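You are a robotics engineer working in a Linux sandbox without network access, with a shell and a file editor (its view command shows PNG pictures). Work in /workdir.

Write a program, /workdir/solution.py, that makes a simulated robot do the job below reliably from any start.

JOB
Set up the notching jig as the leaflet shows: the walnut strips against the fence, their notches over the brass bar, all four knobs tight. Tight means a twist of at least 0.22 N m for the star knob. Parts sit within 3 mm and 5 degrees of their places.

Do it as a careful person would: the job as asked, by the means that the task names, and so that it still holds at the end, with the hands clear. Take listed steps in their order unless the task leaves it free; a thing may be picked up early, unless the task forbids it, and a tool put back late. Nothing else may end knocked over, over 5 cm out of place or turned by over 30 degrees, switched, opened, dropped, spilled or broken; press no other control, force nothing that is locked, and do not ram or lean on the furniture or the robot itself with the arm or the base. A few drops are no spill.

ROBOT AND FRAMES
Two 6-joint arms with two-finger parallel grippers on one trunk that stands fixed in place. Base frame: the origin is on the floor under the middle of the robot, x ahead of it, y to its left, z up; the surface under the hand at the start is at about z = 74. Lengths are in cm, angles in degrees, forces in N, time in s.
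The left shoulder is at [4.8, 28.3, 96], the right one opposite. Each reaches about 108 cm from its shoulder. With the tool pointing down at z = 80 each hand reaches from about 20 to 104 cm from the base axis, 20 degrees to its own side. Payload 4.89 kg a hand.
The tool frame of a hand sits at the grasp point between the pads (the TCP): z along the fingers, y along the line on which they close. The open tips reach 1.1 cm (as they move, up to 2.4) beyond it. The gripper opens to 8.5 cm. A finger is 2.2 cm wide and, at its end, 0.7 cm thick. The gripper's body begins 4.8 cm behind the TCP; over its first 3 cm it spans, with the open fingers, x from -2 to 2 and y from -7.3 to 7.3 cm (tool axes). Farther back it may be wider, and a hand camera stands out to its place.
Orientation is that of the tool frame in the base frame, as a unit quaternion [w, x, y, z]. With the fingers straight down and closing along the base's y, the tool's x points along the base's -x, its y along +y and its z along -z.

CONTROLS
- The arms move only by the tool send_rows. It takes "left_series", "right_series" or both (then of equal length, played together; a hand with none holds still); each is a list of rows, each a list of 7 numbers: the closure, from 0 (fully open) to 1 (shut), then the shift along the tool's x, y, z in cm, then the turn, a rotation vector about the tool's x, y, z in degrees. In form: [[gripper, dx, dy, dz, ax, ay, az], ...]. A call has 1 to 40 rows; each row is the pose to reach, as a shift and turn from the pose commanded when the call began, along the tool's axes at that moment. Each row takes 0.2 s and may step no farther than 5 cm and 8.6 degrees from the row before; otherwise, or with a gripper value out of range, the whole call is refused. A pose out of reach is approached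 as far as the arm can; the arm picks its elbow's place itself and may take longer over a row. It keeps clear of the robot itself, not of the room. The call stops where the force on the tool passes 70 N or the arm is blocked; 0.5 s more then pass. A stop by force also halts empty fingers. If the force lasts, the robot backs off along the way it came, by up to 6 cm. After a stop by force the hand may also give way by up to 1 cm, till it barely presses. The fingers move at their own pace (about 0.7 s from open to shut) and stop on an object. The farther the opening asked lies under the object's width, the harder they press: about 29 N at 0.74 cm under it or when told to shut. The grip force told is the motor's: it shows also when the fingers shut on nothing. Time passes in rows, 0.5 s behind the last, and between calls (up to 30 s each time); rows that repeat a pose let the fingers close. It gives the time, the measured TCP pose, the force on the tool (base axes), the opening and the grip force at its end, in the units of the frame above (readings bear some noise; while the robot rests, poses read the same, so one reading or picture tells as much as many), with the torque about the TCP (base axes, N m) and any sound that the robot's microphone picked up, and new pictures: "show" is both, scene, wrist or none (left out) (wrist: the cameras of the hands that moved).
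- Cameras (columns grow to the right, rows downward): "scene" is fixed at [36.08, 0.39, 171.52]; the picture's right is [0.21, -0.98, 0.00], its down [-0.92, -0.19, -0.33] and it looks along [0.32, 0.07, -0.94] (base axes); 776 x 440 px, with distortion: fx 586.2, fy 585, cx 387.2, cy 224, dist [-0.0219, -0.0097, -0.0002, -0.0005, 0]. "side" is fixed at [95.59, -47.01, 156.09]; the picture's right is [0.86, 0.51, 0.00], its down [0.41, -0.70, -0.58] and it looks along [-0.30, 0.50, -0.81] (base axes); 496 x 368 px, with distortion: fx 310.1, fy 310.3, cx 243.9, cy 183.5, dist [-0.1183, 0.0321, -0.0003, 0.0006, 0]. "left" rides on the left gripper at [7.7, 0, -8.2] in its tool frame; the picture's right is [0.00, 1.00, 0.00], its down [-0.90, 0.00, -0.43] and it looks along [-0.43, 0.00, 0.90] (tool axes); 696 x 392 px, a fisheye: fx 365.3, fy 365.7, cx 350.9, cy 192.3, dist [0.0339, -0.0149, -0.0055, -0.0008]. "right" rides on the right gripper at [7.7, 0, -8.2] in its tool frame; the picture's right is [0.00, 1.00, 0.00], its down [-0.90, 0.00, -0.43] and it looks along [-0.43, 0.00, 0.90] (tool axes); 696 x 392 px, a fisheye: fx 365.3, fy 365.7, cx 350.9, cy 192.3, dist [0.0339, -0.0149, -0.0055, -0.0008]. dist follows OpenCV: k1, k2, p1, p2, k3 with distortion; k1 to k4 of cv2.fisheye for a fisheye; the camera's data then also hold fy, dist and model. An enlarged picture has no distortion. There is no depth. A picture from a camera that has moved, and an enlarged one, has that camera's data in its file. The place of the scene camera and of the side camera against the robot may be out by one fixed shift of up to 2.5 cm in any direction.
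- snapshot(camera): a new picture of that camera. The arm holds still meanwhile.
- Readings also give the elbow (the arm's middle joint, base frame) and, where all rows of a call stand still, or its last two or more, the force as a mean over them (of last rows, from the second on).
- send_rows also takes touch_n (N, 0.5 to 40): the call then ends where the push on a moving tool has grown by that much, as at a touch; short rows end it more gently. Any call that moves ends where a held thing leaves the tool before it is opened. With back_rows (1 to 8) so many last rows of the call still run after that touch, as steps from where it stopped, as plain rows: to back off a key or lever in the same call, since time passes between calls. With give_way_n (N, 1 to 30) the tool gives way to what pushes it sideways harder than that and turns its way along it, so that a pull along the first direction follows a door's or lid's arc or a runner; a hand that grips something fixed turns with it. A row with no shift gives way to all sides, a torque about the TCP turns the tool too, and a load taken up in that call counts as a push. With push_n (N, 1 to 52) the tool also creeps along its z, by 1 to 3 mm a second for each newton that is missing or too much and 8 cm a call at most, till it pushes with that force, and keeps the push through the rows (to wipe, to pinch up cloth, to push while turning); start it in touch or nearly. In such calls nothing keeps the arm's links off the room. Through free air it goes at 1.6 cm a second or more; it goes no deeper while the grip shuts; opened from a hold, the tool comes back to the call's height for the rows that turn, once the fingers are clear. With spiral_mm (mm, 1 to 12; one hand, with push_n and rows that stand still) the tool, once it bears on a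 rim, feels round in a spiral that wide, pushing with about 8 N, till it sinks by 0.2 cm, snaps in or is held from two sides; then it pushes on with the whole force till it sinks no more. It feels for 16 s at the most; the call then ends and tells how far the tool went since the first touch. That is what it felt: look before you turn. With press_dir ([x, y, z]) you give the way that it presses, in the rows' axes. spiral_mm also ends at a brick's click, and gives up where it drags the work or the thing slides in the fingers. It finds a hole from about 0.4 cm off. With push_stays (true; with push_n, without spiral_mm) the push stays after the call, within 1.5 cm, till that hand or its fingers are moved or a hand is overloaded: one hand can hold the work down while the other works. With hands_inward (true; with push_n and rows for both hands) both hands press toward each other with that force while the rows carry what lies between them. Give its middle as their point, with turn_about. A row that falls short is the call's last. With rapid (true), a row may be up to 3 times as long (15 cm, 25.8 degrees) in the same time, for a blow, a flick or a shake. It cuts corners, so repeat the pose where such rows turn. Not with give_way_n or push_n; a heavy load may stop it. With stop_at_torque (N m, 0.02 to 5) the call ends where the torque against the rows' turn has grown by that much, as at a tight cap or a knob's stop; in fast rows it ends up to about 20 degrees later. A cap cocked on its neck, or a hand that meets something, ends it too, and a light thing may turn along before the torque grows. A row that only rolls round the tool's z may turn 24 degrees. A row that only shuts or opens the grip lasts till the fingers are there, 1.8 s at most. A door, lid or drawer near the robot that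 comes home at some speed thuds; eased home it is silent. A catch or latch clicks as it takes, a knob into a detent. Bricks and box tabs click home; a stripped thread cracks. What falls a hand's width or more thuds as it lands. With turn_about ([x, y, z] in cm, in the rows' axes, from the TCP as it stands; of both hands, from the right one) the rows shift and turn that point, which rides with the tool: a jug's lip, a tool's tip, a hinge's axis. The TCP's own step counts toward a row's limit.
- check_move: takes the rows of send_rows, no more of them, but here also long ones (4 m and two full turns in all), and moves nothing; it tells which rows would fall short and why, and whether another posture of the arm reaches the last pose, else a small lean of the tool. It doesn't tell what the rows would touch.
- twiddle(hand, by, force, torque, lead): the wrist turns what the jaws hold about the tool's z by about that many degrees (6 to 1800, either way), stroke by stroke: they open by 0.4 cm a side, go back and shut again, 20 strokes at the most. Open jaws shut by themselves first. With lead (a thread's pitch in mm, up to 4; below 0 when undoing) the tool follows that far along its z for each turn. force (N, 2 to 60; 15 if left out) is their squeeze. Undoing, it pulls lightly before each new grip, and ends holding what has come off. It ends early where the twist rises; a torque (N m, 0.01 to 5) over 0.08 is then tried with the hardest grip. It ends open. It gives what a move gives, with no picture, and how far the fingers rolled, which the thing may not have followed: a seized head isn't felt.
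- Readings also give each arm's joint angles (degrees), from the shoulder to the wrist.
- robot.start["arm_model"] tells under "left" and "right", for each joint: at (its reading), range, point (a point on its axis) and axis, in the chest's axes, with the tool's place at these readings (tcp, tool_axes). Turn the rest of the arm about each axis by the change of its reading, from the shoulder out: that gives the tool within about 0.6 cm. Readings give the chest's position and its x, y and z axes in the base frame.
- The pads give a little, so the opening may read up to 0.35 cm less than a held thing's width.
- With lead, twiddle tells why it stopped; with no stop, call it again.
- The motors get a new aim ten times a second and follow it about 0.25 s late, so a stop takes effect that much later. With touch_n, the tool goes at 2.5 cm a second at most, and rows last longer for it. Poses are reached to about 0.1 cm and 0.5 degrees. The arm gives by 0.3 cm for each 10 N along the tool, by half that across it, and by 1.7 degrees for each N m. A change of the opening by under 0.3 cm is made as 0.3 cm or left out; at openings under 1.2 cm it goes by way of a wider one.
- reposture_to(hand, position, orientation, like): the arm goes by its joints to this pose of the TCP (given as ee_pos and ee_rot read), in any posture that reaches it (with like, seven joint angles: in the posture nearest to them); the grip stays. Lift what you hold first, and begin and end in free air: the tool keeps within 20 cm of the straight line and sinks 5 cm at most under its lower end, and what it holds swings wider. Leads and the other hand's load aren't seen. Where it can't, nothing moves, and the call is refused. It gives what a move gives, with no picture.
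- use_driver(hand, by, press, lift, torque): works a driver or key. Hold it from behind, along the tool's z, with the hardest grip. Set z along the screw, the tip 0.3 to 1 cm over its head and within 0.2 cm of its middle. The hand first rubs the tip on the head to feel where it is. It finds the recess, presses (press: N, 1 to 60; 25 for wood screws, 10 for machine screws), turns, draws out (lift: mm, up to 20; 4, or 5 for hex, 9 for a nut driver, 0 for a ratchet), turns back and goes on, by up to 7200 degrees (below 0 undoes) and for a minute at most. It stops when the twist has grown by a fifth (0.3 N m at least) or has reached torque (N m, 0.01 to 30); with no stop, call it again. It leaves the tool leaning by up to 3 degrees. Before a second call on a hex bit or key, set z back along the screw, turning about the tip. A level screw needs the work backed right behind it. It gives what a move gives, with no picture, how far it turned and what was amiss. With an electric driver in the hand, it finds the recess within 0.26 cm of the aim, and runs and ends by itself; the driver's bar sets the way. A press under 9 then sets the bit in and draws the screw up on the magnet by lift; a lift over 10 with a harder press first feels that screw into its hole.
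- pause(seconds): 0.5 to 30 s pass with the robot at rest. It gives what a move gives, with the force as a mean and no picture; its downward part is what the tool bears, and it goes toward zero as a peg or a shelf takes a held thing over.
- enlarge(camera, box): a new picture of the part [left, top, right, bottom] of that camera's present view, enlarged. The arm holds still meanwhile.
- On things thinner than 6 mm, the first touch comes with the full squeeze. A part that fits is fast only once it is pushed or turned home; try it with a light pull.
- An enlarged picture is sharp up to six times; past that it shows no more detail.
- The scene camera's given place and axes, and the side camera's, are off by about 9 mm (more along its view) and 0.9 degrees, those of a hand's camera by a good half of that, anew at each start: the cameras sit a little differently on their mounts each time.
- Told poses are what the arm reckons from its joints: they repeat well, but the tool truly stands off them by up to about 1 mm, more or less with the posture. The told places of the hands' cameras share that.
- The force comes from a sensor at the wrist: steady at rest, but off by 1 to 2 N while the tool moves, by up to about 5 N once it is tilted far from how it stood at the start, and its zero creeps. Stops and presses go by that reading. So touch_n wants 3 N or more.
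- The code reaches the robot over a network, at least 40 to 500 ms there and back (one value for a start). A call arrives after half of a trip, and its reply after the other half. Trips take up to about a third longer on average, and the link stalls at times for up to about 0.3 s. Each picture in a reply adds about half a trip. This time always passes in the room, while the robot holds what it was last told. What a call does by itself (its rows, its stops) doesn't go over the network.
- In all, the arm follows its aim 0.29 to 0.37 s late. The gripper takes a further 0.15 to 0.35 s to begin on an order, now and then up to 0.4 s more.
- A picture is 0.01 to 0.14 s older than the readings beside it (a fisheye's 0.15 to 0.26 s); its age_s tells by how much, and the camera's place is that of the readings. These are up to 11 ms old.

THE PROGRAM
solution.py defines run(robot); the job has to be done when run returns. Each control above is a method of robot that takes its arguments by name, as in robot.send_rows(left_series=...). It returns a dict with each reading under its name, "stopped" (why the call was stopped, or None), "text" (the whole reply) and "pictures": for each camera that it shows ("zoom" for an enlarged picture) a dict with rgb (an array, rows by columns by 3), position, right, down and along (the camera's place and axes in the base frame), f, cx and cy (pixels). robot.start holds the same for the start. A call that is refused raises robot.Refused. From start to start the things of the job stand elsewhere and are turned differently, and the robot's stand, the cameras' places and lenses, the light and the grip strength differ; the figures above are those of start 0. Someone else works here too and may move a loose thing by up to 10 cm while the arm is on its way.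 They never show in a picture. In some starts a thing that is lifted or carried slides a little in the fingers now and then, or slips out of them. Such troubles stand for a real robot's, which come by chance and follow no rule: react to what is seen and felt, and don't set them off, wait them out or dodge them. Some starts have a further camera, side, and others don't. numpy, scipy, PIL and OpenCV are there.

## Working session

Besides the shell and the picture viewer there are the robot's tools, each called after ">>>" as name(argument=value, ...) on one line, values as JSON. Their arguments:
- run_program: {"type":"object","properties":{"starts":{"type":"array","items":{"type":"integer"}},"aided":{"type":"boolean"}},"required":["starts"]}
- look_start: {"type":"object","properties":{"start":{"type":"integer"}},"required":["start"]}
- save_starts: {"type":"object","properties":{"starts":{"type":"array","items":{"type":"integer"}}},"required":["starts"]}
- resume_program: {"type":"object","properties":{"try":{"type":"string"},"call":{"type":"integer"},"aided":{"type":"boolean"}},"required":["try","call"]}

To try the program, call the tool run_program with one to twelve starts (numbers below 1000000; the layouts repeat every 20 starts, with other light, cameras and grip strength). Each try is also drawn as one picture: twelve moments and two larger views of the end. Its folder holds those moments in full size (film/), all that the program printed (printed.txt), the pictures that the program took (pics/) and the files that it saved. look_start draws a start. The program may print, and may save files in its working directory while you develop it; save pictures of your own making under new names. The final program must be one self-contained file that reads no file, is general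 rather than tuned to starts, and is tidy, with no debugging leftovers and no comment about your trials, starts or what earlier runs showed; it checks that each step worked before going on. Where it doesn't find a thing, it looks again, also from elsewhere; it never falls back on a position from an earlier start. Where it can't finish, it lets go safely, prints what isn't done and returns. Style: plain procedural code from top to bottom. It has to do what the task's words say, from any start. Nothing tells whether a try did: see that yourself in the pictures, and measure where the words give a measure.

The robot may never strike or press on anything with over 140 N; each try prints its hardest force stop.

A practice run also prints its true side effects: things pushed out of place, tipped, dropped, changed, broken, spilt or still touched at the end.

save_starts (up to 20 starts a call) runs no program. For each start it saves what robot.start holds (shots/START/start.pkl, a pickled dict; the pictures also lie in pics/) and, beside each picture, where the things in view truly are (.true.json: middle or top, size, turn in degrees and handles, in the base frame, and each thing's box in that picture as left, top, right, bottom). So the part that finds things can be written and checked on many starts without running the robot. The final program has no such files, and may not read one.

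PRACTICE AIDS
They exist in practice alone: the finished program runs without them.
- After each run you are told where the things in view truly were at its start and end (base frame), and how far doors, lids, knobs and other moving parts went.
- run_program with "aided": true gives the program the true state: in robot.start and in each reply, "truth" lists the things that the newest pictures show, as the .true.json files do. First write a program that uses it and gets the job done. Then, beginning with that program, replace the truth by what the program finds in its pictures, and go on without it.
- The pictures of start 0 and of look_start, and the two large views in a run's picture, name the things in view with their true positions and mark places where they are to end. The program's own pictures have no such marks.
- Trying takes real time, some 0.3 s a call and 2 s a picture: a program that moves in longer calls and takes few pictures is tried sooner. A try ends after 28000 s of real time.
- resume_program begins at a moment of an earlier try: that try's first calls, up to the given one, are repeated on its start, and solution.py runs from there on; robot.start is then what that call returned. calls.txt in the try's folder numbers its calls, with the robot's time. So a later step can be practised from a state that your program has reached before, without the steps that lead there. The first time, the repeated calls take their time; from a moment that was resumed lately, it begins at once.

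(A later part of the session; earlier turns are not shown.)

```bash
cd /workdir; python3 tools/stat.py 027; awk '/^STEP 5/,0' runs/027_start126/log.txt | grep -v TRUE | grep -E '^[a-zA-Z]|stopped|since' | cut -c1-200 | head -40
```

```text
FALSElook arm 2 0.81@128#564 0.32@128#558 med 0.57
FALSElook bar 4 0.40@128#354 0.39@128#303 med 0.32
FALSEstill arm 1 0.90@128#566 med 0.9
board board 59 0.80@7#294 0.85@126#317 med 0.99
calibrated board 8 0.98@7#34 0.99@126#17 med 0.99
check arm 6 0.86@145#392 0.86@7#383 med 0.88
check bar 4 0.93@128#384 0.94@7#208 med 0.94
check fence 4 0.94@126#75 0.94@145#75 med 0.94
check knob 14 0.85@7#441 0.90@126#128 med 0.93
check strip 14 0.59@145#237 0.89@128#505 med 0.96
held arm 6 0.99@145#354 0.99@145#380 med 1.0
held bar 10 0.90@128#370 0.93@128#280 med 0.98
held fence 4 0.98@145#63 1.00@126#63 med 1.0
held knob 14 0.91@7#90 0.92@145#407 med 0.94
held strip 29 0.94@126#289 0.95@126#303 med 0.98
hover board 56 0.81@7#222 0.81@7#252 med 1.0
look arm 7 0.86@7#363 0.89@145#371 med 0.91
look bar 8 0.79@128#252 0.79@128#361 med 0.84
look fence 4 0.87@126#51 0.89@145#51 med 0.9
look knob 14 0.83@126#134 0.88@126#81 med 0.9
look strip 24 0.76@126#369 0.78@126#422 med 0.87
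still arm 7 0.96@145#347 0.96@145#373 med 0.98
still bar 8 0.81@145#188 0.98@7#190 med 1.0
still fence 4 1.00@126#53 1.00@128#53 med 1.0
still knob 14 0.87@126#136 0.88@145#136 med 0.9
still strip 19 0.87@7#306 0.88@128#483 med 0.96
tight knob 14 0.90@126#119 0.90@145#440 med 0.92
check max {'fence': [0.08, 0.17, 0.12], 'knob': [0.09, 0.38, 0.6], 'bar': [0.16, 0.21, 0.76], 'strip': [0.12, 0.81, 0.39], 'arm': [0.12, 0.3, 0.3]}
twist steps [ 2.  5. 12.] T [0.31 0.35 0.43]
fence 4 [[2.8, -0.0], [2.8, -0.0], [2.2, -0.0]]
knob 14 [[1.2, 0.7]]
bar 10 [[0.9, 0.1], [0.3, 0.2, 0.3, 0.2, 0.2], [0.9, 0.3, 0.3, 0.2, 0.3], [0.3, 0.3, 0.4, 0.4, 0.4], [0.9, 0.3, 0.2, 0.2, 0.2], [0.3, 0.3, 0.3, 0.2, 0.3], [0.3, 0.2, 0.3, 0.2], [0.9, 0.1]]
strip 29 [[0.7, -0.1], [0.9, 1.0, 1.0, 1.0, 1.0], [1.0, 1.0, 1.1, 1.1, 1.0], [1.0, 1.0, 1.1, 1.0, 1.0], [0.6, -0.1], [0.6, -0.1]]
arm 6 [[2.4, -0.1], [0.8, -0.1], [0.8, -0.0]]
126 Trouble: something is in the way in front of the strips.
126#289 held strip d[-0.01 -0.02 -0.22] t[ 0.28 -1.32] q0.94 err[-0.08  0.01 -0.41]
126#297 held strip d[-0.01  0.   -0.25] t[-0.29  0.89] q1.0 err[-0.03 -0.07 -0.66]
126#303 held strip d[ 0.02 -0.   -0.01] t[-0.18  0.01] q0.95 err[-0.06  0.   -0.71]
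126 Trouble: the strip does not go into its place.
126#337 held strip d[ 0.05 -0.06 -0.19] t[-0.07  0.81] q0.99 err[-0.11  0.02 -0.35]
126#345 held strip d[-0.01  0.02 -0.2 ] t[-0.06 -0.87] q0.97 err[-0.04  0.03 -0.62]
126#351 held strip d[-0.    0.03 -0.16] t[ 0.37 -0.37] q0.97 err[-0.02 -0.07 -0.67]
126 Trouble: the strip does not go into its place.
126#398 held strip d[ 0.13 -0.   -0.01] t[0.14 3.06] q1.0 err[-0.07 -0.06 -0.37]
126 Trouble: the strip does not go into its place.
126 Trouble: the strip does not go into its place.
126 Trouble: the strip does not go into its place.
126 FAILED at 5 six attempts came to nothing
128   #19 36.8 send l g8.51/0.2 left hand out of reach, approached as far as the arm can: row 15 (row 15: joint 3 at its end (1 is at the shoulder); short by 2.8 cm and 1.0 degrees)
128#89 held knob d[ 0.06 -0.01  0.43] t[0.05 0.37] q0.96 err[ 0.09  0.08 -0.06]
128#211 held bar d[-0.06  0.04  0.05] t[-0.15  2.53] q1.0 err[-0.08  0.07  0.07]
128 Trouble: the bar does not go into its place.
128 Trouble: the bar does not go into its place.
128 Trouble: the left hand was stopped: stopped in row 4 (left hand): the held thing left the tool; the commanded pose is now the measured one.
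128 Trouble: the left hand was stopped: stopped in row 4 (left hand): the held thing left the tool; the commanded pose is now the measured one.
128 Trouble: the fingers missed the arm.
145   #19 36.5 send l g8.53/0.0 left hand out of reach, approached as far as the arm can: row 15 (row 15: joint 3 at its end (1 is at the shoulder); short by 2.7 cm and 1.0 degrees)
145#63 held fence d[ 0.01 -0.03 -0.41] t[-0.33 -0.13] q0.98 err[-0.03 -0.02  0.02]
145#263 held strip d[ 0.01  0.03 -0.21] t[0.21 3.86] q0.98 err[ 0.02 -0.08  0.1 ]
145#380 held arm d[ 0.04  0.01 -0.24] t[ 0.09 -3.24] q0.99 err[-0.17 -0.03 -0.14]
STEP 5 strip 2 after call 239 clock 622.5
seen strip [(0.74, [69.0, 24.0]), (0.73, [69.0, 17.0]), (0.5, [69.0, 13.0])]
look #245 strip [69.45 24.16 76.55] y-0.02 t[0.08 0.21] q=0.87  [0.99 0.08] ERR[-0.05 -0.04 -0.15] -0
still #247 strip [69.45 24.16 76.55] y-0.02 t[0.08 0.21] q=0.91   ERR[-0.05 -0.04 -0.15] -0
hover #253 board [70.43 -7.27 75.85] y-0.27 t[ 0.01 -0.  ] q=0.85 d=[-0.03 -0.    0.  ] y-0.00 t[-0.  0.]  ERR[-0.07 -0.07 -0.15] -0
held #254 strip [70.2  -7.24 80.07] y-90.12 t[-0.29  0.92] q=1.00 d=[-0.03  0.   -0.08] y0.05 t[-0.29  0.92]  ERR[-0.   -0.04 -0.23] -0
  #256 661.0 send l {'touch_n': 4} p[70.02 -3.35 79.86] y-90.2 l1.0 F[-0.5 -0.8 -0.2] T[0.12, -0.08, 0.0] g0.68/41.3 stopped in row 8 (left hand): TOUCH'
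lowered #256  [ 0.07 -0.01  0.68] y0.15 t[-0.13 -0.06] q=0.00   
  #257 678.9 send l {'push_n': 8, 'spiral_mm': 2} p[69.46 -3.38 79.13] y-91.5 l0.6 F[-1.  -2.4  9.1] T[0.09, 0.04, -0.12] g0.68/41.4 the left tool went since the first touch: [-0.51, -0.04, -0.08]
lowered #257  [ 0.08 -0.65 -0.1 ] y-1.14 t[0.28 0.68] q=0.00   
  #261 687.5 send l {'touch_n': 4} p[68.   -7.25 80.  ] y-0.3 l0.2 F[-0.4 -0.3  0.7] T[0.05, -0.08, 0.03] g5.0/0.1 stopped in row 3 (left hand): TOUCH'
Trouble: something is in the way in front of the strips.
board #269 board [70.47 -7.31 75.85] y-0.33 t[ 0.01 -0.  ] q=0.92 d=[ 0.05 -0.04  0.  ] y-0.05 t[ 0. -0.]  ERR[-0.03 -0.01 -0.15] -0
look #273 strip [73.48 -7.37 78.23] y90.42 t[-1.53 -2.12] q=0.83  [ 0.97 -1.53] ERR[-0.22 -0.07  0.23] 0
seen strip [(1.0, [69.0, 24.0]), (0.73, [69.0, 17.0]), (0.5, [69.0, 13.0])]
look #280 strip [69.44 13.38 76.52] y-0.02 t[0.17 0.16] q=0.89  [0.93 0.17] ERR[-0.06 -0.02 -0.18] -0
still #282 strip [69.44 13.38 76.52] y-0.02 t[0.17 0.16] q=0.99   ERR[-0.06 -0.02 -0.18] -0
hover #288 board [70.44 -7.31 75.86] y-0.32 t[ 0.01 -0.  ] q=0.85 d=[-0.03 -0.    0.  ] y0.00 t[0. 0.]  ERR[-0.06 -0.01 -0.14] -0
held #289 strip [70.12 -7.29 79.99] y-90.02 t[ 0.6  -1.64] q=0.94 d=[-0.01 -0.02 -0.22] y-0.02 t[ 0.28 -1.32]  ERR[-0.08  0.01 -0.41] -0
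  #291 753.8 send l {'touch_n': 4} p[70.17 -3.3  81.1 ] y-90.3 l1.4 F[ 0.  -0.4  0.8] T[0.04, -0.03, 0.01] g0.68/42.2 stopped in row 5 (left hand): TOUCH'
lowered #291  [-0.06  0.08  1.63] y-0.03 t[0.03 0.05] q=0.00   
board #295 board [70.47 -7.32 75.86] y-0.25 t[ 0.01 -0.  ] q=0.95 d=[ 0.03 -0.01  0.  ] y0.07 t[0. 0.]  ERR[-0.03 -0.02 -0.14] -0
held #297 strip [70.07 -7.37 79.94] y-90.18 t[-0.34  0.87] q=1.00 d=[-0.01  0.   -0.25] y0.00 t[-0.29  0.89]  ERR[-0.03 -0.07 -0.66] -0
  #299 768.7 send l {'touch_n': 4} p[70.17 -3.3  81.09] y-90.1 l0.5 F[-0.3 -0.1  0.8] T[0.03, -0.08, -0.01] g0.68/41.3 stopped in row 6 (left hand): TOUCH'
lowered #299  [-0.04  0.08  1.43] y0.15 t[0.15 0.04] q=0.00   
hover #302 board [70.45 -7.32 75.86] y-0.29 t[0.01 0.  ] q=0.89 d=[-0.02  0.    0.  ] y-0.03 t[-0.  0.]  ERR[-0.05 -0.02 -0.14] -0
held #303 strip [70.04 -7.3  80.49] y-90.76 t[-0.35 -0.1 ] q=0.95 d=[ 0.02 -0.   -0.01] y-0.09 t[-0.18  0.01]  ERR[-0.06  0.   -0.71] 0
  #305 775.0 send l {'touch_n': 4} p[70.08 -3.33 81.12] y-90.2 l0.5 F[-0.3  0.1  1.3] T[0.01, -0.06, 0.02] g0.68/42.0 stopped in row 6 (left hand): TOUCH'
lowered #305  [ 0.   -0.    1.45] y0.01 t[-0.03  0.05] q=0.00   
Trouble: the strip does not go into its place.
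  #311 784.9 send l {'touch_n': 4} p[65.46 13.31 77.82] y-0.0 l0.4 F[-0.3 -0.6  0.7] T[0.07, -0.06, 0.01] g0.68/42.0 stopped in row 6 (left hand): TOUCH'
board #317 board [70.46 -7.32 75.86] y-0.33 t[ 0.01 -0.  ] q=0.85 d=[0.01 0.   0.  ] y-0.04 t[ 0. -0.]  ERR[-0.04 -0.02 -0.14] -0
look #321 strip [73.48 -7.38 78.2 ] y90.46 t[-1.53 -2.2 ] q=0.81  [ 0.97 -1.53] ERR[-0.22 -0.08  0.2 ] 0
seen strip [(1.0, [69.0, 13.0]), (0.73, [69.0, 17.0]), (0.5, [69.0, 24.0])]
look #328 strip [69.41 13.32 76.53] y-179.99 t[ 1.16 -0.12] q=0.96  [0.95 1.16] ERR[-0.09  0.02 -0.17] 0
still #330 strip [69.41 13.32 76.53] y-179.99 t[ 1.16 -0.12] q=1.00   ERR[-0.09  0.02 -0.17] 0
hover #336 board [70.47 -7.32 75.86] y-0.36 t[ 0.01 -0.  ] q=0.89 d=[ 0.  0. -0.] y-0.04 t[-0. -0.]  ERR[-0.03 -0.02 -0.14] -0
held #337 strip [69.99 -7.38 80.05] y-90.71 t[-0.15  0.57] q=0.99 d=[ 0.05 -0.06 -0.19] y-0.39 t[-0.07  0.81]  ERR[-0.11  0.02 -0.35] -1
  #339 847.6 send l {'touch_n': 4} p[70.15 -3.29 81.12] y-90.0 l0.5 F[0.  0.2 0.4] T[-0.03, -0.01, 0.0] g0.68/41.8 stopped in row 4 (left hand): TOUCH'
lowered #339  [0.03 0.03 1.83] y-0.02 t[0.18 0.4 ] q=0.00   
```

```bash
cd /workdir; awk '/^STEP 3/,/^STEP 4/' runs/027_start128/log.txt | grep -v TRUE | grep -E '^[a-zA-Z]|stopped|since' | cut -c1-215 | sed 's/ t\[[^]]*\] q=0.00//' | head -75; grep calibrated runs/027_start12[68]/log.txt | cut -c1-160
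```

```text
STEP 3 the brass bar after call 182 clock 490.0
seen bar [(0.67, [53.0, 16.0]), (0.35, [57.0, 18.0]), (0.35, [76.0, -7.0]), (0.31, [66.0, -39.0])]
look #189 bar [53.55 15.67 75.62] y47.55 t[1.2  0.18] q=0.86  [0.99 1.2 ] ERR[ 0.05 -0.03 -0.03] -0
still #191 bar [53.55 15.67 75.62] y47.55 t[1.2  0.18] q=1.00   ERR[ 0.05 -0.03 -0.03] -0
hover #197 board [75.35 -7.37 75.98] y-0.25 t[0. 0.] q=1.00 d=[-0.01 -0.01  0.  ] y0.15 t[0. 0.]  ERR[-0.05  0.03 -0.02] -0
held #198 bar [75.74 -7.43 81.15] y-0.76 t[0.66 1.35] q=0.97 d=[ 0.01 -0.03  0.19] y-0.30 t[0.55 1.23]  ERR[ 0.04 -0.03  0.1 ] 0
  #200 531.4 send l {'touch_n': 4} p[74.31 -7.3  78.59] y0.1 l1.3 F[ 0.8  0.5 -0.5] T[-0.11, 0.11, 0.0] g0.59/43.2 stopped in row 17 (left hand): TOUCH'
lowered #200  [0.   0.03 0.3 ] y0.07   
  #201 548.9 send l {'push_n': 8, 'spiral_mm': 2} p[74.36 -7.32 78.55] y0.7 l1.1 F[-5.6  4.7  6.5] T[0.06, 0.13, -0.28] g0.59/43.8 the left tool went since the first touch: [0.05, -0.02, -0.04]
lowered #201  [0.05 0.03 0.25] y0.65   
  #202 566.0 send l {'push_n': 8, 'spiral_mm': 2} p[74.58 -7.37 78.52] y1.7 l3.1 F[0.2 3.4 2.4] T[-0.03, -0.11, -0.05] g0.59/43.3 the left tool went since the first touch: [0.24, -0.05, -0.03]
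lowered #202  [ 0.32 -0.01  0.27] y1.67   
  #203 583.1 send l {'push_n': 8, 'spiral_mm': 2} p[74.61 -7.39 78.51] y2.3 l2.7 F[-5.9  4.4  7.6] T[0.11, 0.08, -0.27] g0.59/43.7 the left tool went since the first touch: [0.03, -0.02, -0.02]
lowered #203  [ 0.34 -0.02  0.25] y2.24   
  #204 600.1 send l {'push_n': 8, 'spiral_mm': 2} p[74.67 -7.39 78.5 ] y3.6 l3.7 F[ 3.9 -0.3 -3.5] T[-0.19, -0.38, -0.24] g0.59/43.3 the left tool went since the first touch: [0.04, 0.03, -0.02]
lowered #204  [ 0.4  -0.03  0.24] y3.59   
  #205 617.6 send l {'push_n': 8, 'spiral_mm': 2} p[74.66 -7.39 78.47] y4.1 l3.8 F[ 0.  -0.6  7.9] T[-0.11, -0.16, -0.54] g0.64/43.1 the left tool went since the first touch: [-0.01, 0.01, -0.02]
board #209 board [75.67 -7.39 75.98] y3.48 t[ 0. -0.] q=0.99 d=[ 0.32 -0.02 -0.  ] y3.73 t[ 0. -0.]  ERR[-0.03  0.01 -0.02] 0
held #211 bar [76.12 -7.33 81.02] y3.81 t[-0.11  2.29] q=1.00 d=[-0.06  0.04  0.05] y0.55 t[-0.15  2.53]  ERR[-0.08  0.07  0.07] -0
  #213 631.7 send l {'touch_n': 4} p[74.63 -7.42 79.11] y3.1 l3.9 F[-0.5 -0.5 -0.4] T[0.11, -0.11, 0.02] g0.59/43.4 stopped in row 15 (left hand): TOUCH'
lowered #213  [0.01 0.03 0.93] y-0.11   
  #214 637.2 send l {'push_n': 8, 'spiral_mm': 2} p[74.59 -7.41 78.49] y3.5 l3.2 F[-0.1 -0.1  0. ] T[0.01, 0.07, 0.01] g0.59/43.4 the left tool went since the first touch: [-0.04, 0.0, -0.59] | stopped in row 3 (lef
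lowered #214  [-0.04  0.05  0.3 ] y0.33   
  #215 646.0 send l {'push_n': 8, 'spiral_mm': 2} p[74.59 -7.31 78.48] y3.5 l3.1 F[ 1.  -1.1 -1. ] T[-0.02, 0.04, -0.07] g0.59/42.6 the left tool went since the first touch: [0.03, 0.09, -0.01] | stopped in row 3 (l
lowered #215  [-0.05  0.13  0.28] y0.31   
  #216 663.4 send l {'push_n': 8, 'spiral_mm': 2} p[74.67 -7.32 78.43] y3.6 l2.5 F[-4.3 -0.7  6.5] T[0.05, 0.01, -0.12] g0.59/43.2 the left tool went since the first touch: [0.05, 0.02, -0.04]
lowered #216  [0.01 0.11 0.21] y0.43   
  #217 667.9 send l {'push_n': 8, 'spiral_mm': 2} p[74.49 -7.34 78.46] y4.1 l3.2 F[ 0.2  0.7 -0.6] T[-0.08, -0.03, -0.08] g0.59/43.4 the left tool went since the first touch: [-0.18, -0.02, 0.04] | stopped in row 3 
lowered #217  [-0.15  0.11  0.26] y0.88   
  #218 685.3 send l {'push_n': 8, 'spiral_mm': 2} p[74.54 -7.35 78.44] y4.3 l2.8 F[-3.8  1.8  6.5] T[0.1, 0.27, -0.28] g0.59/43.1 the left tool went since the first touch: [0.04, -0.01, -0.03]
hover #221 board [75.61 -7.39 75.98] y3.58 t[0. 0.] q=1.00 d=[-0.05  0.    0.01] y0.10 t[0. 0.]  ERR[ 0.01  0.01 -0.02] -0
held #222 bar [76.03 -7.21 80.92] y4.58 t[-0.92  0.96] q=1.00 d=[ 0.03 -0.03  0.03] y-0.01 t[0.18 0.01]  ERR[-0.07 -0.01  0.07] 1
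  #224 694.8 send l {'touch_n': 4} p[74.51 -7.4  78.49] y3.3 l3.8 F[-0.1  0.4  0. ] T[-0.01, 0.0, 0.03] g0.59/43.4 stopped in row 17 (left hand): TOUCH'
lowered #224  [-0.02  0.02  0.33] y-0.01   
  #225 712.2 send l {'push_n': 8, 'spiral_mm': 2} p[74.56 -7.42 78.45] y3.8 l3.2 F[-4.5  4.8  7.3] T[0.13, 0.24, -0.23] g0.59/43.5 the left tool went since the first touch: [0.05, -0.02, -0.04]
lowered #225  [0.01 0.01 0.28] y0.45   
  #226 729.3 send l {'push_n': 8, 'spiral_mm': 2} p[74.61 -7.69 78.5 ] y6.1 l7.0 F[-2.2  3.3  7.1] T[0.12, 0.09, -0.02] g0.59/43.6 the left tool went since the first touch: [0.04, -0.27, 0.08]
lowered #226  [ 0.12 -0.27  0.4 ] y2.83   
  #227 742.1 send l {'push_n': 8, 'spiral_mm': 2} p[74.56 -7.62 78.52] y5.9 l7.6 F[ 0.  -1.6 -0.4] T[0.05, 0.0, 0.03] g0.59/43.2 the left tool went since the first touch: [-0.05, 0.06, 0.02] | stopped in row 3 (left
lowered #227  [ 0.08 -0.22  0.43] y2.56   
  #228 759.6 send l {'push_n': 8, 'spiral_mm': 2} p[74.61 -7.61 78.51] y5.7 l7.3 F[-4.8  1.3  6. ] T[0.02, 0.0, 0.02] g0.59/42.7 the left tool went since the first touch: [0.04, 0.01, -0.01]
lowered #228  [ 0.12 -0.22  0.41] y2.45   
  #229 776.6 send l {'push_n': 8, 'spiral_mm': 2} p[74.76 -7.69 78.55] y6.7 l9.4 F[ 3.9 -2.5  7.1] T[0.07, -0.13, -0.26] g0.59/44.0 the left tool went since the first touch: [0.15, -0.04, 0.03]
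Trouble: the bar does not go into its place.
  #235 787.5 send l {'touch_n': 4} p[52.64 14.65 77.5 ] y47.2 l0.6 F[ 0.4 -0.4  0.3] T[0.02, -0.01, -0.03] g0.59/44.0 stopped in row 6 (left hand): TOUCH'
board #241 board [75.98 -7.78 75.98] y6.50 t[0. 0.] q=0.99 d=[ 0.34 -0.41 -0.  ] y2.92 t[ 0. -0.]  ERR[-0.02  0.02 -0.02] -0
look #245 bar [75.99 -7.7  77.39] y6.60 t[-0.16 -0.01] q=0.25  [ 0.43 -0.16] ERR[ 22.39 -23.4    1.74] -40
seen bar [(1.0, [54.0, 16.0]), (0.35, [57.0, 18.0]), (0.35, [76.0, -7.0]), (0.31, [66.0, -39.0])]
look #252 bar [53.6  15.67 75.64] y47.23 t[-0.43  0.68] q=0.79  [ 0.99 -0.43] ERR[ 0.   -0.03 -0.01] 0
still #254 bar [53.6  15.67 75.64] y47.23 t[-0.43  0.68] q=1.00   ERR[ 0.   -0.03 -0.01] 0
hover #260 board [76.   -7.81 75.98] y6.68 t[0. 0.] q=1.00 d=[ 0.02 -0.03 -0.  ] y0.18 t[-0.  0.]  ERR[ 0.   -0.01 -0.02] -0
held #261 bar [76.33 -7.74 81.13] y6.12 t[0.67 0.33] q=0.97 d=[-0.03 -0.03  0.14] y-0.31 t[0.57 0.68]  ERR[ 0.03 -0.04  0.08] 0
  #263 851.2 send l {'touch_n': 4} p[75.01 -7.88 79.34] y7.2 l1.1 F[-1.8  1.  -1.1] T[0.01, -0.19, -0.02] g0.59/43.4 stopped in row 13 (left hand): TOUCH'
lowered #263  [0.   0.   0.95] y0.24   
  #264 854.1 send l {'push_n': 8, 'spiral_mm': 2} p[74.97 -7.84 78.66] y6.8 l1.0 F[-0.7  0.4  0.5] T[-0.03, -0.02, 0.0] g0.59/44.1 the left tool went since the first touch: [-0.03, 0.05, -0.52] | stopped in row 3 (l
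lowered #264  [-0.05  0.03  0.26] y-0.22   
  #265 871.5 send l {'push_n': 8, 'spiral_mm': 2} p[74.97 -7.84 78.63] y7.0 l1.2 F[-1.7 -1.2  6.7] T[-0.07, 0.18, 0.01] g0.59/43.2 the left tool went since the first touch: [-0.01, 0.01, -0.03]
lowered #265  [-0.04  0.03  0.24] y0.01   
  #266 888.6 send l {'push_n': 8, 'spiral_mm': 2} p[75.03 -7.83 78.6 ] y7.2 l1.2 F[-3.4 -0.3  7.1] T[-0.05, 0.04, -0.15] g0.59/43.6 the left tool went since the first touch: [0.06, 0.01, -0.03]
lowered #266  [0.01 0.04 0.2 ] y0.24   
  #267 893.7 send l {'push_n': 8, 'spiral_mm': 2} p[74.81 -7.76 78.62] y7.3 l1.3 F[-4.1  2.3 -0.6] T[0.15, 0.16, 0.0] g0.59/43.5 the left tool went since the first touch: [-0.23, 0.08, 0.0] | stopped in row 3 (left 
lowered #267  [-0.19  0.14  0.23] y0.36   
  #268 911.1 send l {'push_n': 8, 'spiral_mm': 2} p[74.97 -7.45 78.58] y4.9 l2.1 F[1.7 7.5 7.2] T[0.12, 0.16, 0.48] g0.64/43.6 the left tool went since the first touch: [0.16, 0.29, -0.01]
board #272 board [75.99 -7.53 75.98] y6.11 t[0. 0.] q=1.00 d=[0.02 0.27 0.  ] y-0.56 t[0. 0.]  ERR[-0.01  0.07 -0.02] 0
held #274 bar [76.4  -7.54 81.  ] y5.61 t[0.42 2.38] q=0.96 d=[-0.02  0.01 -0.01] y-0.27 t[0.33 2.14]  ERR[-0.   -0.04  0.05] -0
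  #276 923.0 send l {'touch_n': 4} p[74.98 -7.62 82.33] y6.7 l3.1 F[-1.5  0.1 -1.6] T[-0.02, -0.12, -0.01] g0.59/43.5 stopped in row 3 (left hand): TOUCH'
lowered #276  [ 0.02 -0.02  3.98] y0.09   
hover #279 board [75.95 -7.58 75.98] y6.13 t[0. 0.] q=1.00 d=[-0.04 -0.04  0.  ] y0.02 t[0. 0.]  ERR[-0.05  0.02 -0.02] 0
held #280 bar [76.42 -7.55 81.42] y6.70 t[-0.29 -0.06] q=0.93 d=[-0.   -0.03  0.06] y0.50 t[0.11 0.04]  ERR[-0.08 -0.05  0.07] -0
  #282 931.0 send l {'touch_n': 4} p[74.88 -7.61 78.62] y6.3 l3.1 F[-0.5 -0.2 -0.1] T[0.0, 0.04, 0.0] g0.59/43.3 stopped in row 17 (left hand): TOUCH'
lowered #282  [-0.04  0.02  0.34] y0.12   
  #283 936.2 send l {'push_n': 8, 'spiral_mm': 2} p[74.79 -7.56 78.62] y5.9 l3.6 F[ 0.4 -1.8 -0.7] T[0.13, 0.01, 0.0] g0.59/43.1 the left tool went since the first touch: [-0.11, 0.07, 0.01] | stopped in row 3 (left
lowered #283  [-0.12  0.05  0.35] y-0.24   
  #284 953.7 send l {'push_n': 8, 'spiral_mm': 2} p[74.84 -7.53 78.58] y6.4 l2.8 F[-1.3 -1.1  6.7] T[-0.03, 0.13, -0.05] g0.59/43.1 the left tool went since the first touch: [0.05, 0.03, -0.05]
lowered #284  [-0.08  0.09  0.29] y0.22   
runs/027_start126/log.txt:calibrated #17 board [70.57 -7.14 76.03] y-0.07 t[0. 0.] q=0.99  [1.02 1.   1.01] ERR[0.07 0.06 0.03] -0
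runs/027_start126/log.txt:calibrated #34 board [70.45 -7.23 75.86] y-0.03 t[0. 0.] q=0.99  [1.03 1.   1.  ] ERR[-0.05 -0.03 -0.14] -0
runs/027_start128/log.txt:calibrated #17 board [75.46 -7.3  75.98] y-0.16 t[0. 0.] q=1.00  [0.99 1.   1.02] ERR[-0.04 -0.1  -0.02] -0
runs/027_start128/log.txt:calibrated #34 board [75.49 -7.21 75.98] y0.00 t[0. 0.] q=0.99  [0.98 1.   1.06] ERR[-0.01 -0.01 -0.02] 0
```

```bash
cd /workdir; wc -l src/*.py; cat src/a_base.py
```

```text
  236 src/a_base.py
  309 src/b_see.py
  400 src/c_find.py
  233 src/d_pick.py
   76 src/dev.py
  292 src/e_place.py
   13 src/exp.py
 1559 total
"""Sets up the notching jig: fence, two knobs, brass bar, four strips, two hold-down arms, two knobs.

Lengths are in cm, angles in degrees. A pose is a pair (position, rotation matrix) in the base frame.
"""
import cv2
import numpy as np
from scipy.spatial.transform import Rotation

HANDS = ("left", "right")
OTHER = {"left": "right", "right": "left"}
SIDE = {"left": 1, "right": -1}
UP = np.array([0.0, 0.0, 1.0])
FINGERS_DOWN = np.diag([-1.0, 1.0, -1.0])
FULL_GAP = 8.5
SHOULDER = (4.8, 28.3)

# What the program has learnt so far: readings, camera corrections, where the board and the placed parts are.
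S = {}


class Failed(Exception):
    """A step did not work."""


# ---------------------------------------------------------------- geometry

def turn(*vector):
    return cv2.Rodrigues(np.radians(np.array(vector, float).ravel()))[0]


def turn_z(angle):
    return turn(0, 0, angle)


def turn_vector(rotation):
    return Rotation.from_matrix(rotation).as_rotvec(degrees=True)


def wrap(angle, period=360.0):
    return (angle + period / 2) % period - period / 2


def unit(vector):
    return vector / (np.linalg.norm(vector, axis=-1, keepdims=True) + 1e-12)


def chain(a, b):
    return a[0] + a[1] @ b[0], a[1] @ b[1]


def inverse(a):
    return -a[1].T @ a[0], a[1].T


def place_points(pose, points):
    return np.asarray(points, float) @ pose[1].T + pose[0]


def level(position, yaw=0.0):
    return np.array(position, float), turn_z(yaw)


def raised(pose, height):
    return pose[0] + height * UP, pose[1]


def heading(rotation):
    """The turn about the vertical, told by the y axis, which stays level in tools and parts."""
    return np.degrees(np.arctan2(-rotation[0, 1], rotation[1, 1]))


def lean(rotation):
    return np.degrees(np.arccos(np.clip(abs(rotation[2, 2]), 0, 1)))


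def roll_of(pose):
    """How far a part is turned about its length."""
    return np.degrees(np.arctan2(pose[1][2, 1], pose[1][2, 2]))


def pointing_down(yaw, pitch=0.0):
    return turn_z(yaw) @ FINGERS_DOWN @ turn(0, pitch, 0)


def on_board(x, y, z, yaw=0.0):
    return chain(S["board"], level((x, y, z), yaw))


def from_board(point):
    return place_points(inverse(S["board"]), point)


# ---------------------------------------------------------------- moving

def call(name, **arguments):
    try:
        reply = getattr(S["robot"], name)(**arguments)
    except S["robot"].Refused as refusal:
        raise Failed("the robot refused a call: %s" % refusal)
    S["now"].update({key: value for key, value in reply.items() if key.startswith(HANDS)})
    return reply


def tool(hand):
    w, x, y, z = S["now"][hand + "_ee_rot"]
    return np.array(S["now"][hand + "_ee_pos"]) + S["shift"][hand], Rotation.from_quat([x, y, z, w]).as_matrix()


def gap(hand):
    return S["now"][hand + "_finger_gap"]


def force(hand):
    return np.array(S["now"][hand + "_contact_force"], float)


def twist(hand):
    """The torque (N m) against a clockwise turn of the tool, as seen from above."""
    return S["now"][hand + "_torque"][2]


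def tip_depth(opening):
    """How far the finger tips reach beyond the TCP; they swing on an arc."""
    return np.sqrt(5.7 ** 2 - (opening / 2 - 0.55) ** 2) - 3.25


def wrist_middle(hand, position):
    """The tool's heading at which the wrist is in the middle of its range: straight away from the shoulder."""
    return np.degrees(np.arctan2(position[1] - SHOULDER[1] * SIDE[hand], position[0] - SHOULDER[0]))


def wrist_yaw(hand, pose):
    """The heading, counted so that it lies within the range that the wrist can turn through."""
    middle = wrist_middle(hand, pose[0])
    return middle + wrap(heading(pose[1]) - middle)


def rows_to(hand, start, goals, step):
    """Poses from start through the goals, in steps that one row may take."""
    poses = []
    for goal in goals:
        yaw0, yaw1 = wrist_yaw(hand, start), wrist_yaw(hand, goal)
        rest = turn_z(-yaw0) @ start[1]
        tilt = turn_vector(rest.T @ turn_z(-yaw1) @ goal[1])
        count = int(max(np.linalg.norm(goal[0] - start[0]) / step, (abs(yaw1 - yaw0) + np.linalg.norm(tilt)) / 8)) + 1
        for share in np.arange(1, count + 1) / count:
            poses.append((start[0] + share * (goal[0] - start[0]),
                          turn_z(yaw0 + share * (yaw1 - yaw0)) @ rest @ turn(share * tilt)))
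        start = goal
    return poses


def closure(hand, opening=None):
    if opening is not None:
        S["closure"][hand] = float(np.clip(1 - opening / FULL_GAP, 0, 1))
    return S["closure"][hand]


def send(hand, rows, **options):
    """Runs the rows; tells whether they ended at the touch or the twist that the options ask for."""
    why = call("send_rows", **{hand + "_series": rows}, **options)["stopped"]
    if why and ("left the tool" in why or not ("asked" in why or "spiral_mm" in options)):
        raise Failed("the %s hand was stopped: %s" % (hand, why))
    return bool(why)


def move(hand, *goals, opening=None, step=4.0, rest=0, **options):
    """Takes the tool through the goals in straight lines; tells whether a touch ended that."""
    poses = rows_to(hand, tool(hand), goals or [tool(hand)], step)
    poses += [poses[-1]] * rest
    while poses:
        start, rows = inverse(tool(hand)), []
        while poses and len(rows) < 40:
            shift, rotation = chain(start, poses[0])
            if rows and np.linalg.norm(turn_vector(rotation)) > 168:
                break
            rows.append([closure(hand, opening), *map(float, shift), *map(float, turn_vector(rotation))])
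            poses.pop(0)
        if send(hand, rows, **options):
            return True
        if poses:
            poses = rows_to(hand, tool(hand), poses[:1], step) + poses[1:]
    return False


def nudge(hand, shift, **options):
    position, rotation = tool(hand)
    return move(hand, (position + np.array(shift, float), rotation), **options)


def set_fingers(hand, opening):
    move(hand, opening=opening, rest=1)


def rolling(hand, angle, step=22, sink=0.0):
    """Rows that turn the tool about its own axis, clockwise as seen from above."""
    count = int(np.ceil(abs(angle) / step))
    return [[closure(hand), 0, 0, sink * k / count, 0, 0, angle * k / count] for k in range(1, count + 1)]


def travel(hand, goal, height, **options):
    """Rises to the height, crosses over in front of the leaflet, which stands behind the board, and comes down."""
    way = [raised(pose, max(0, height - pose[0][2])) for pose in (tool(hand), goal)]
    if S["board"] and np.linalg.norm(way[1][0] - way[0][0]) > 15:
        way[1:1] = [(position - max(0, from_board(position)[0] - 8) * S["board"][1][:, 0], rotation)
                    for position, rotation in way]
    way = [tool(hand), *way, goal]
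    steps = [pose for before, pose in zip(way, way[1:]) if np.linalg.norm(pose[0] - before[0]) > 0.5]
    move(hand, *steps[:-1], goal, **options)


def venture(hand, *goals, **options):
    """Moves slowly among things that may be in the way, and rises again at a touch; tells whether it got there."""
    if move(hand, *goals, step=1.5, rest=2, touch_n=8, **options):
        nudge(hand, 5 * UP, rest=2)
        return False
    return True


def away_from_leaflet(point):
    """The heading at which a hand over this point has its camera clear of the leaflet."""
    x, y, _ = from_board(point)
    return -np.sign(y) * np.clip(6 * (x - 3), 0, 60)


def park(hand):
    spot = np.array([50.0, 46.0 * SIDE[hand], S["table"] + 30])
    if np.linalg.norm(tool(hand)[0] - spot) > 2:
        travel(hand, (spot, pointing_down(0)), S["table"] + 16)


def hand_for(point):
    """The hand on the point's side of the board; the other one gets out of its way."""
    hand = "left" if point[1] > S["board"][0][1] + 5 else "right"
    park(OTHER[hand])
    return hand
```

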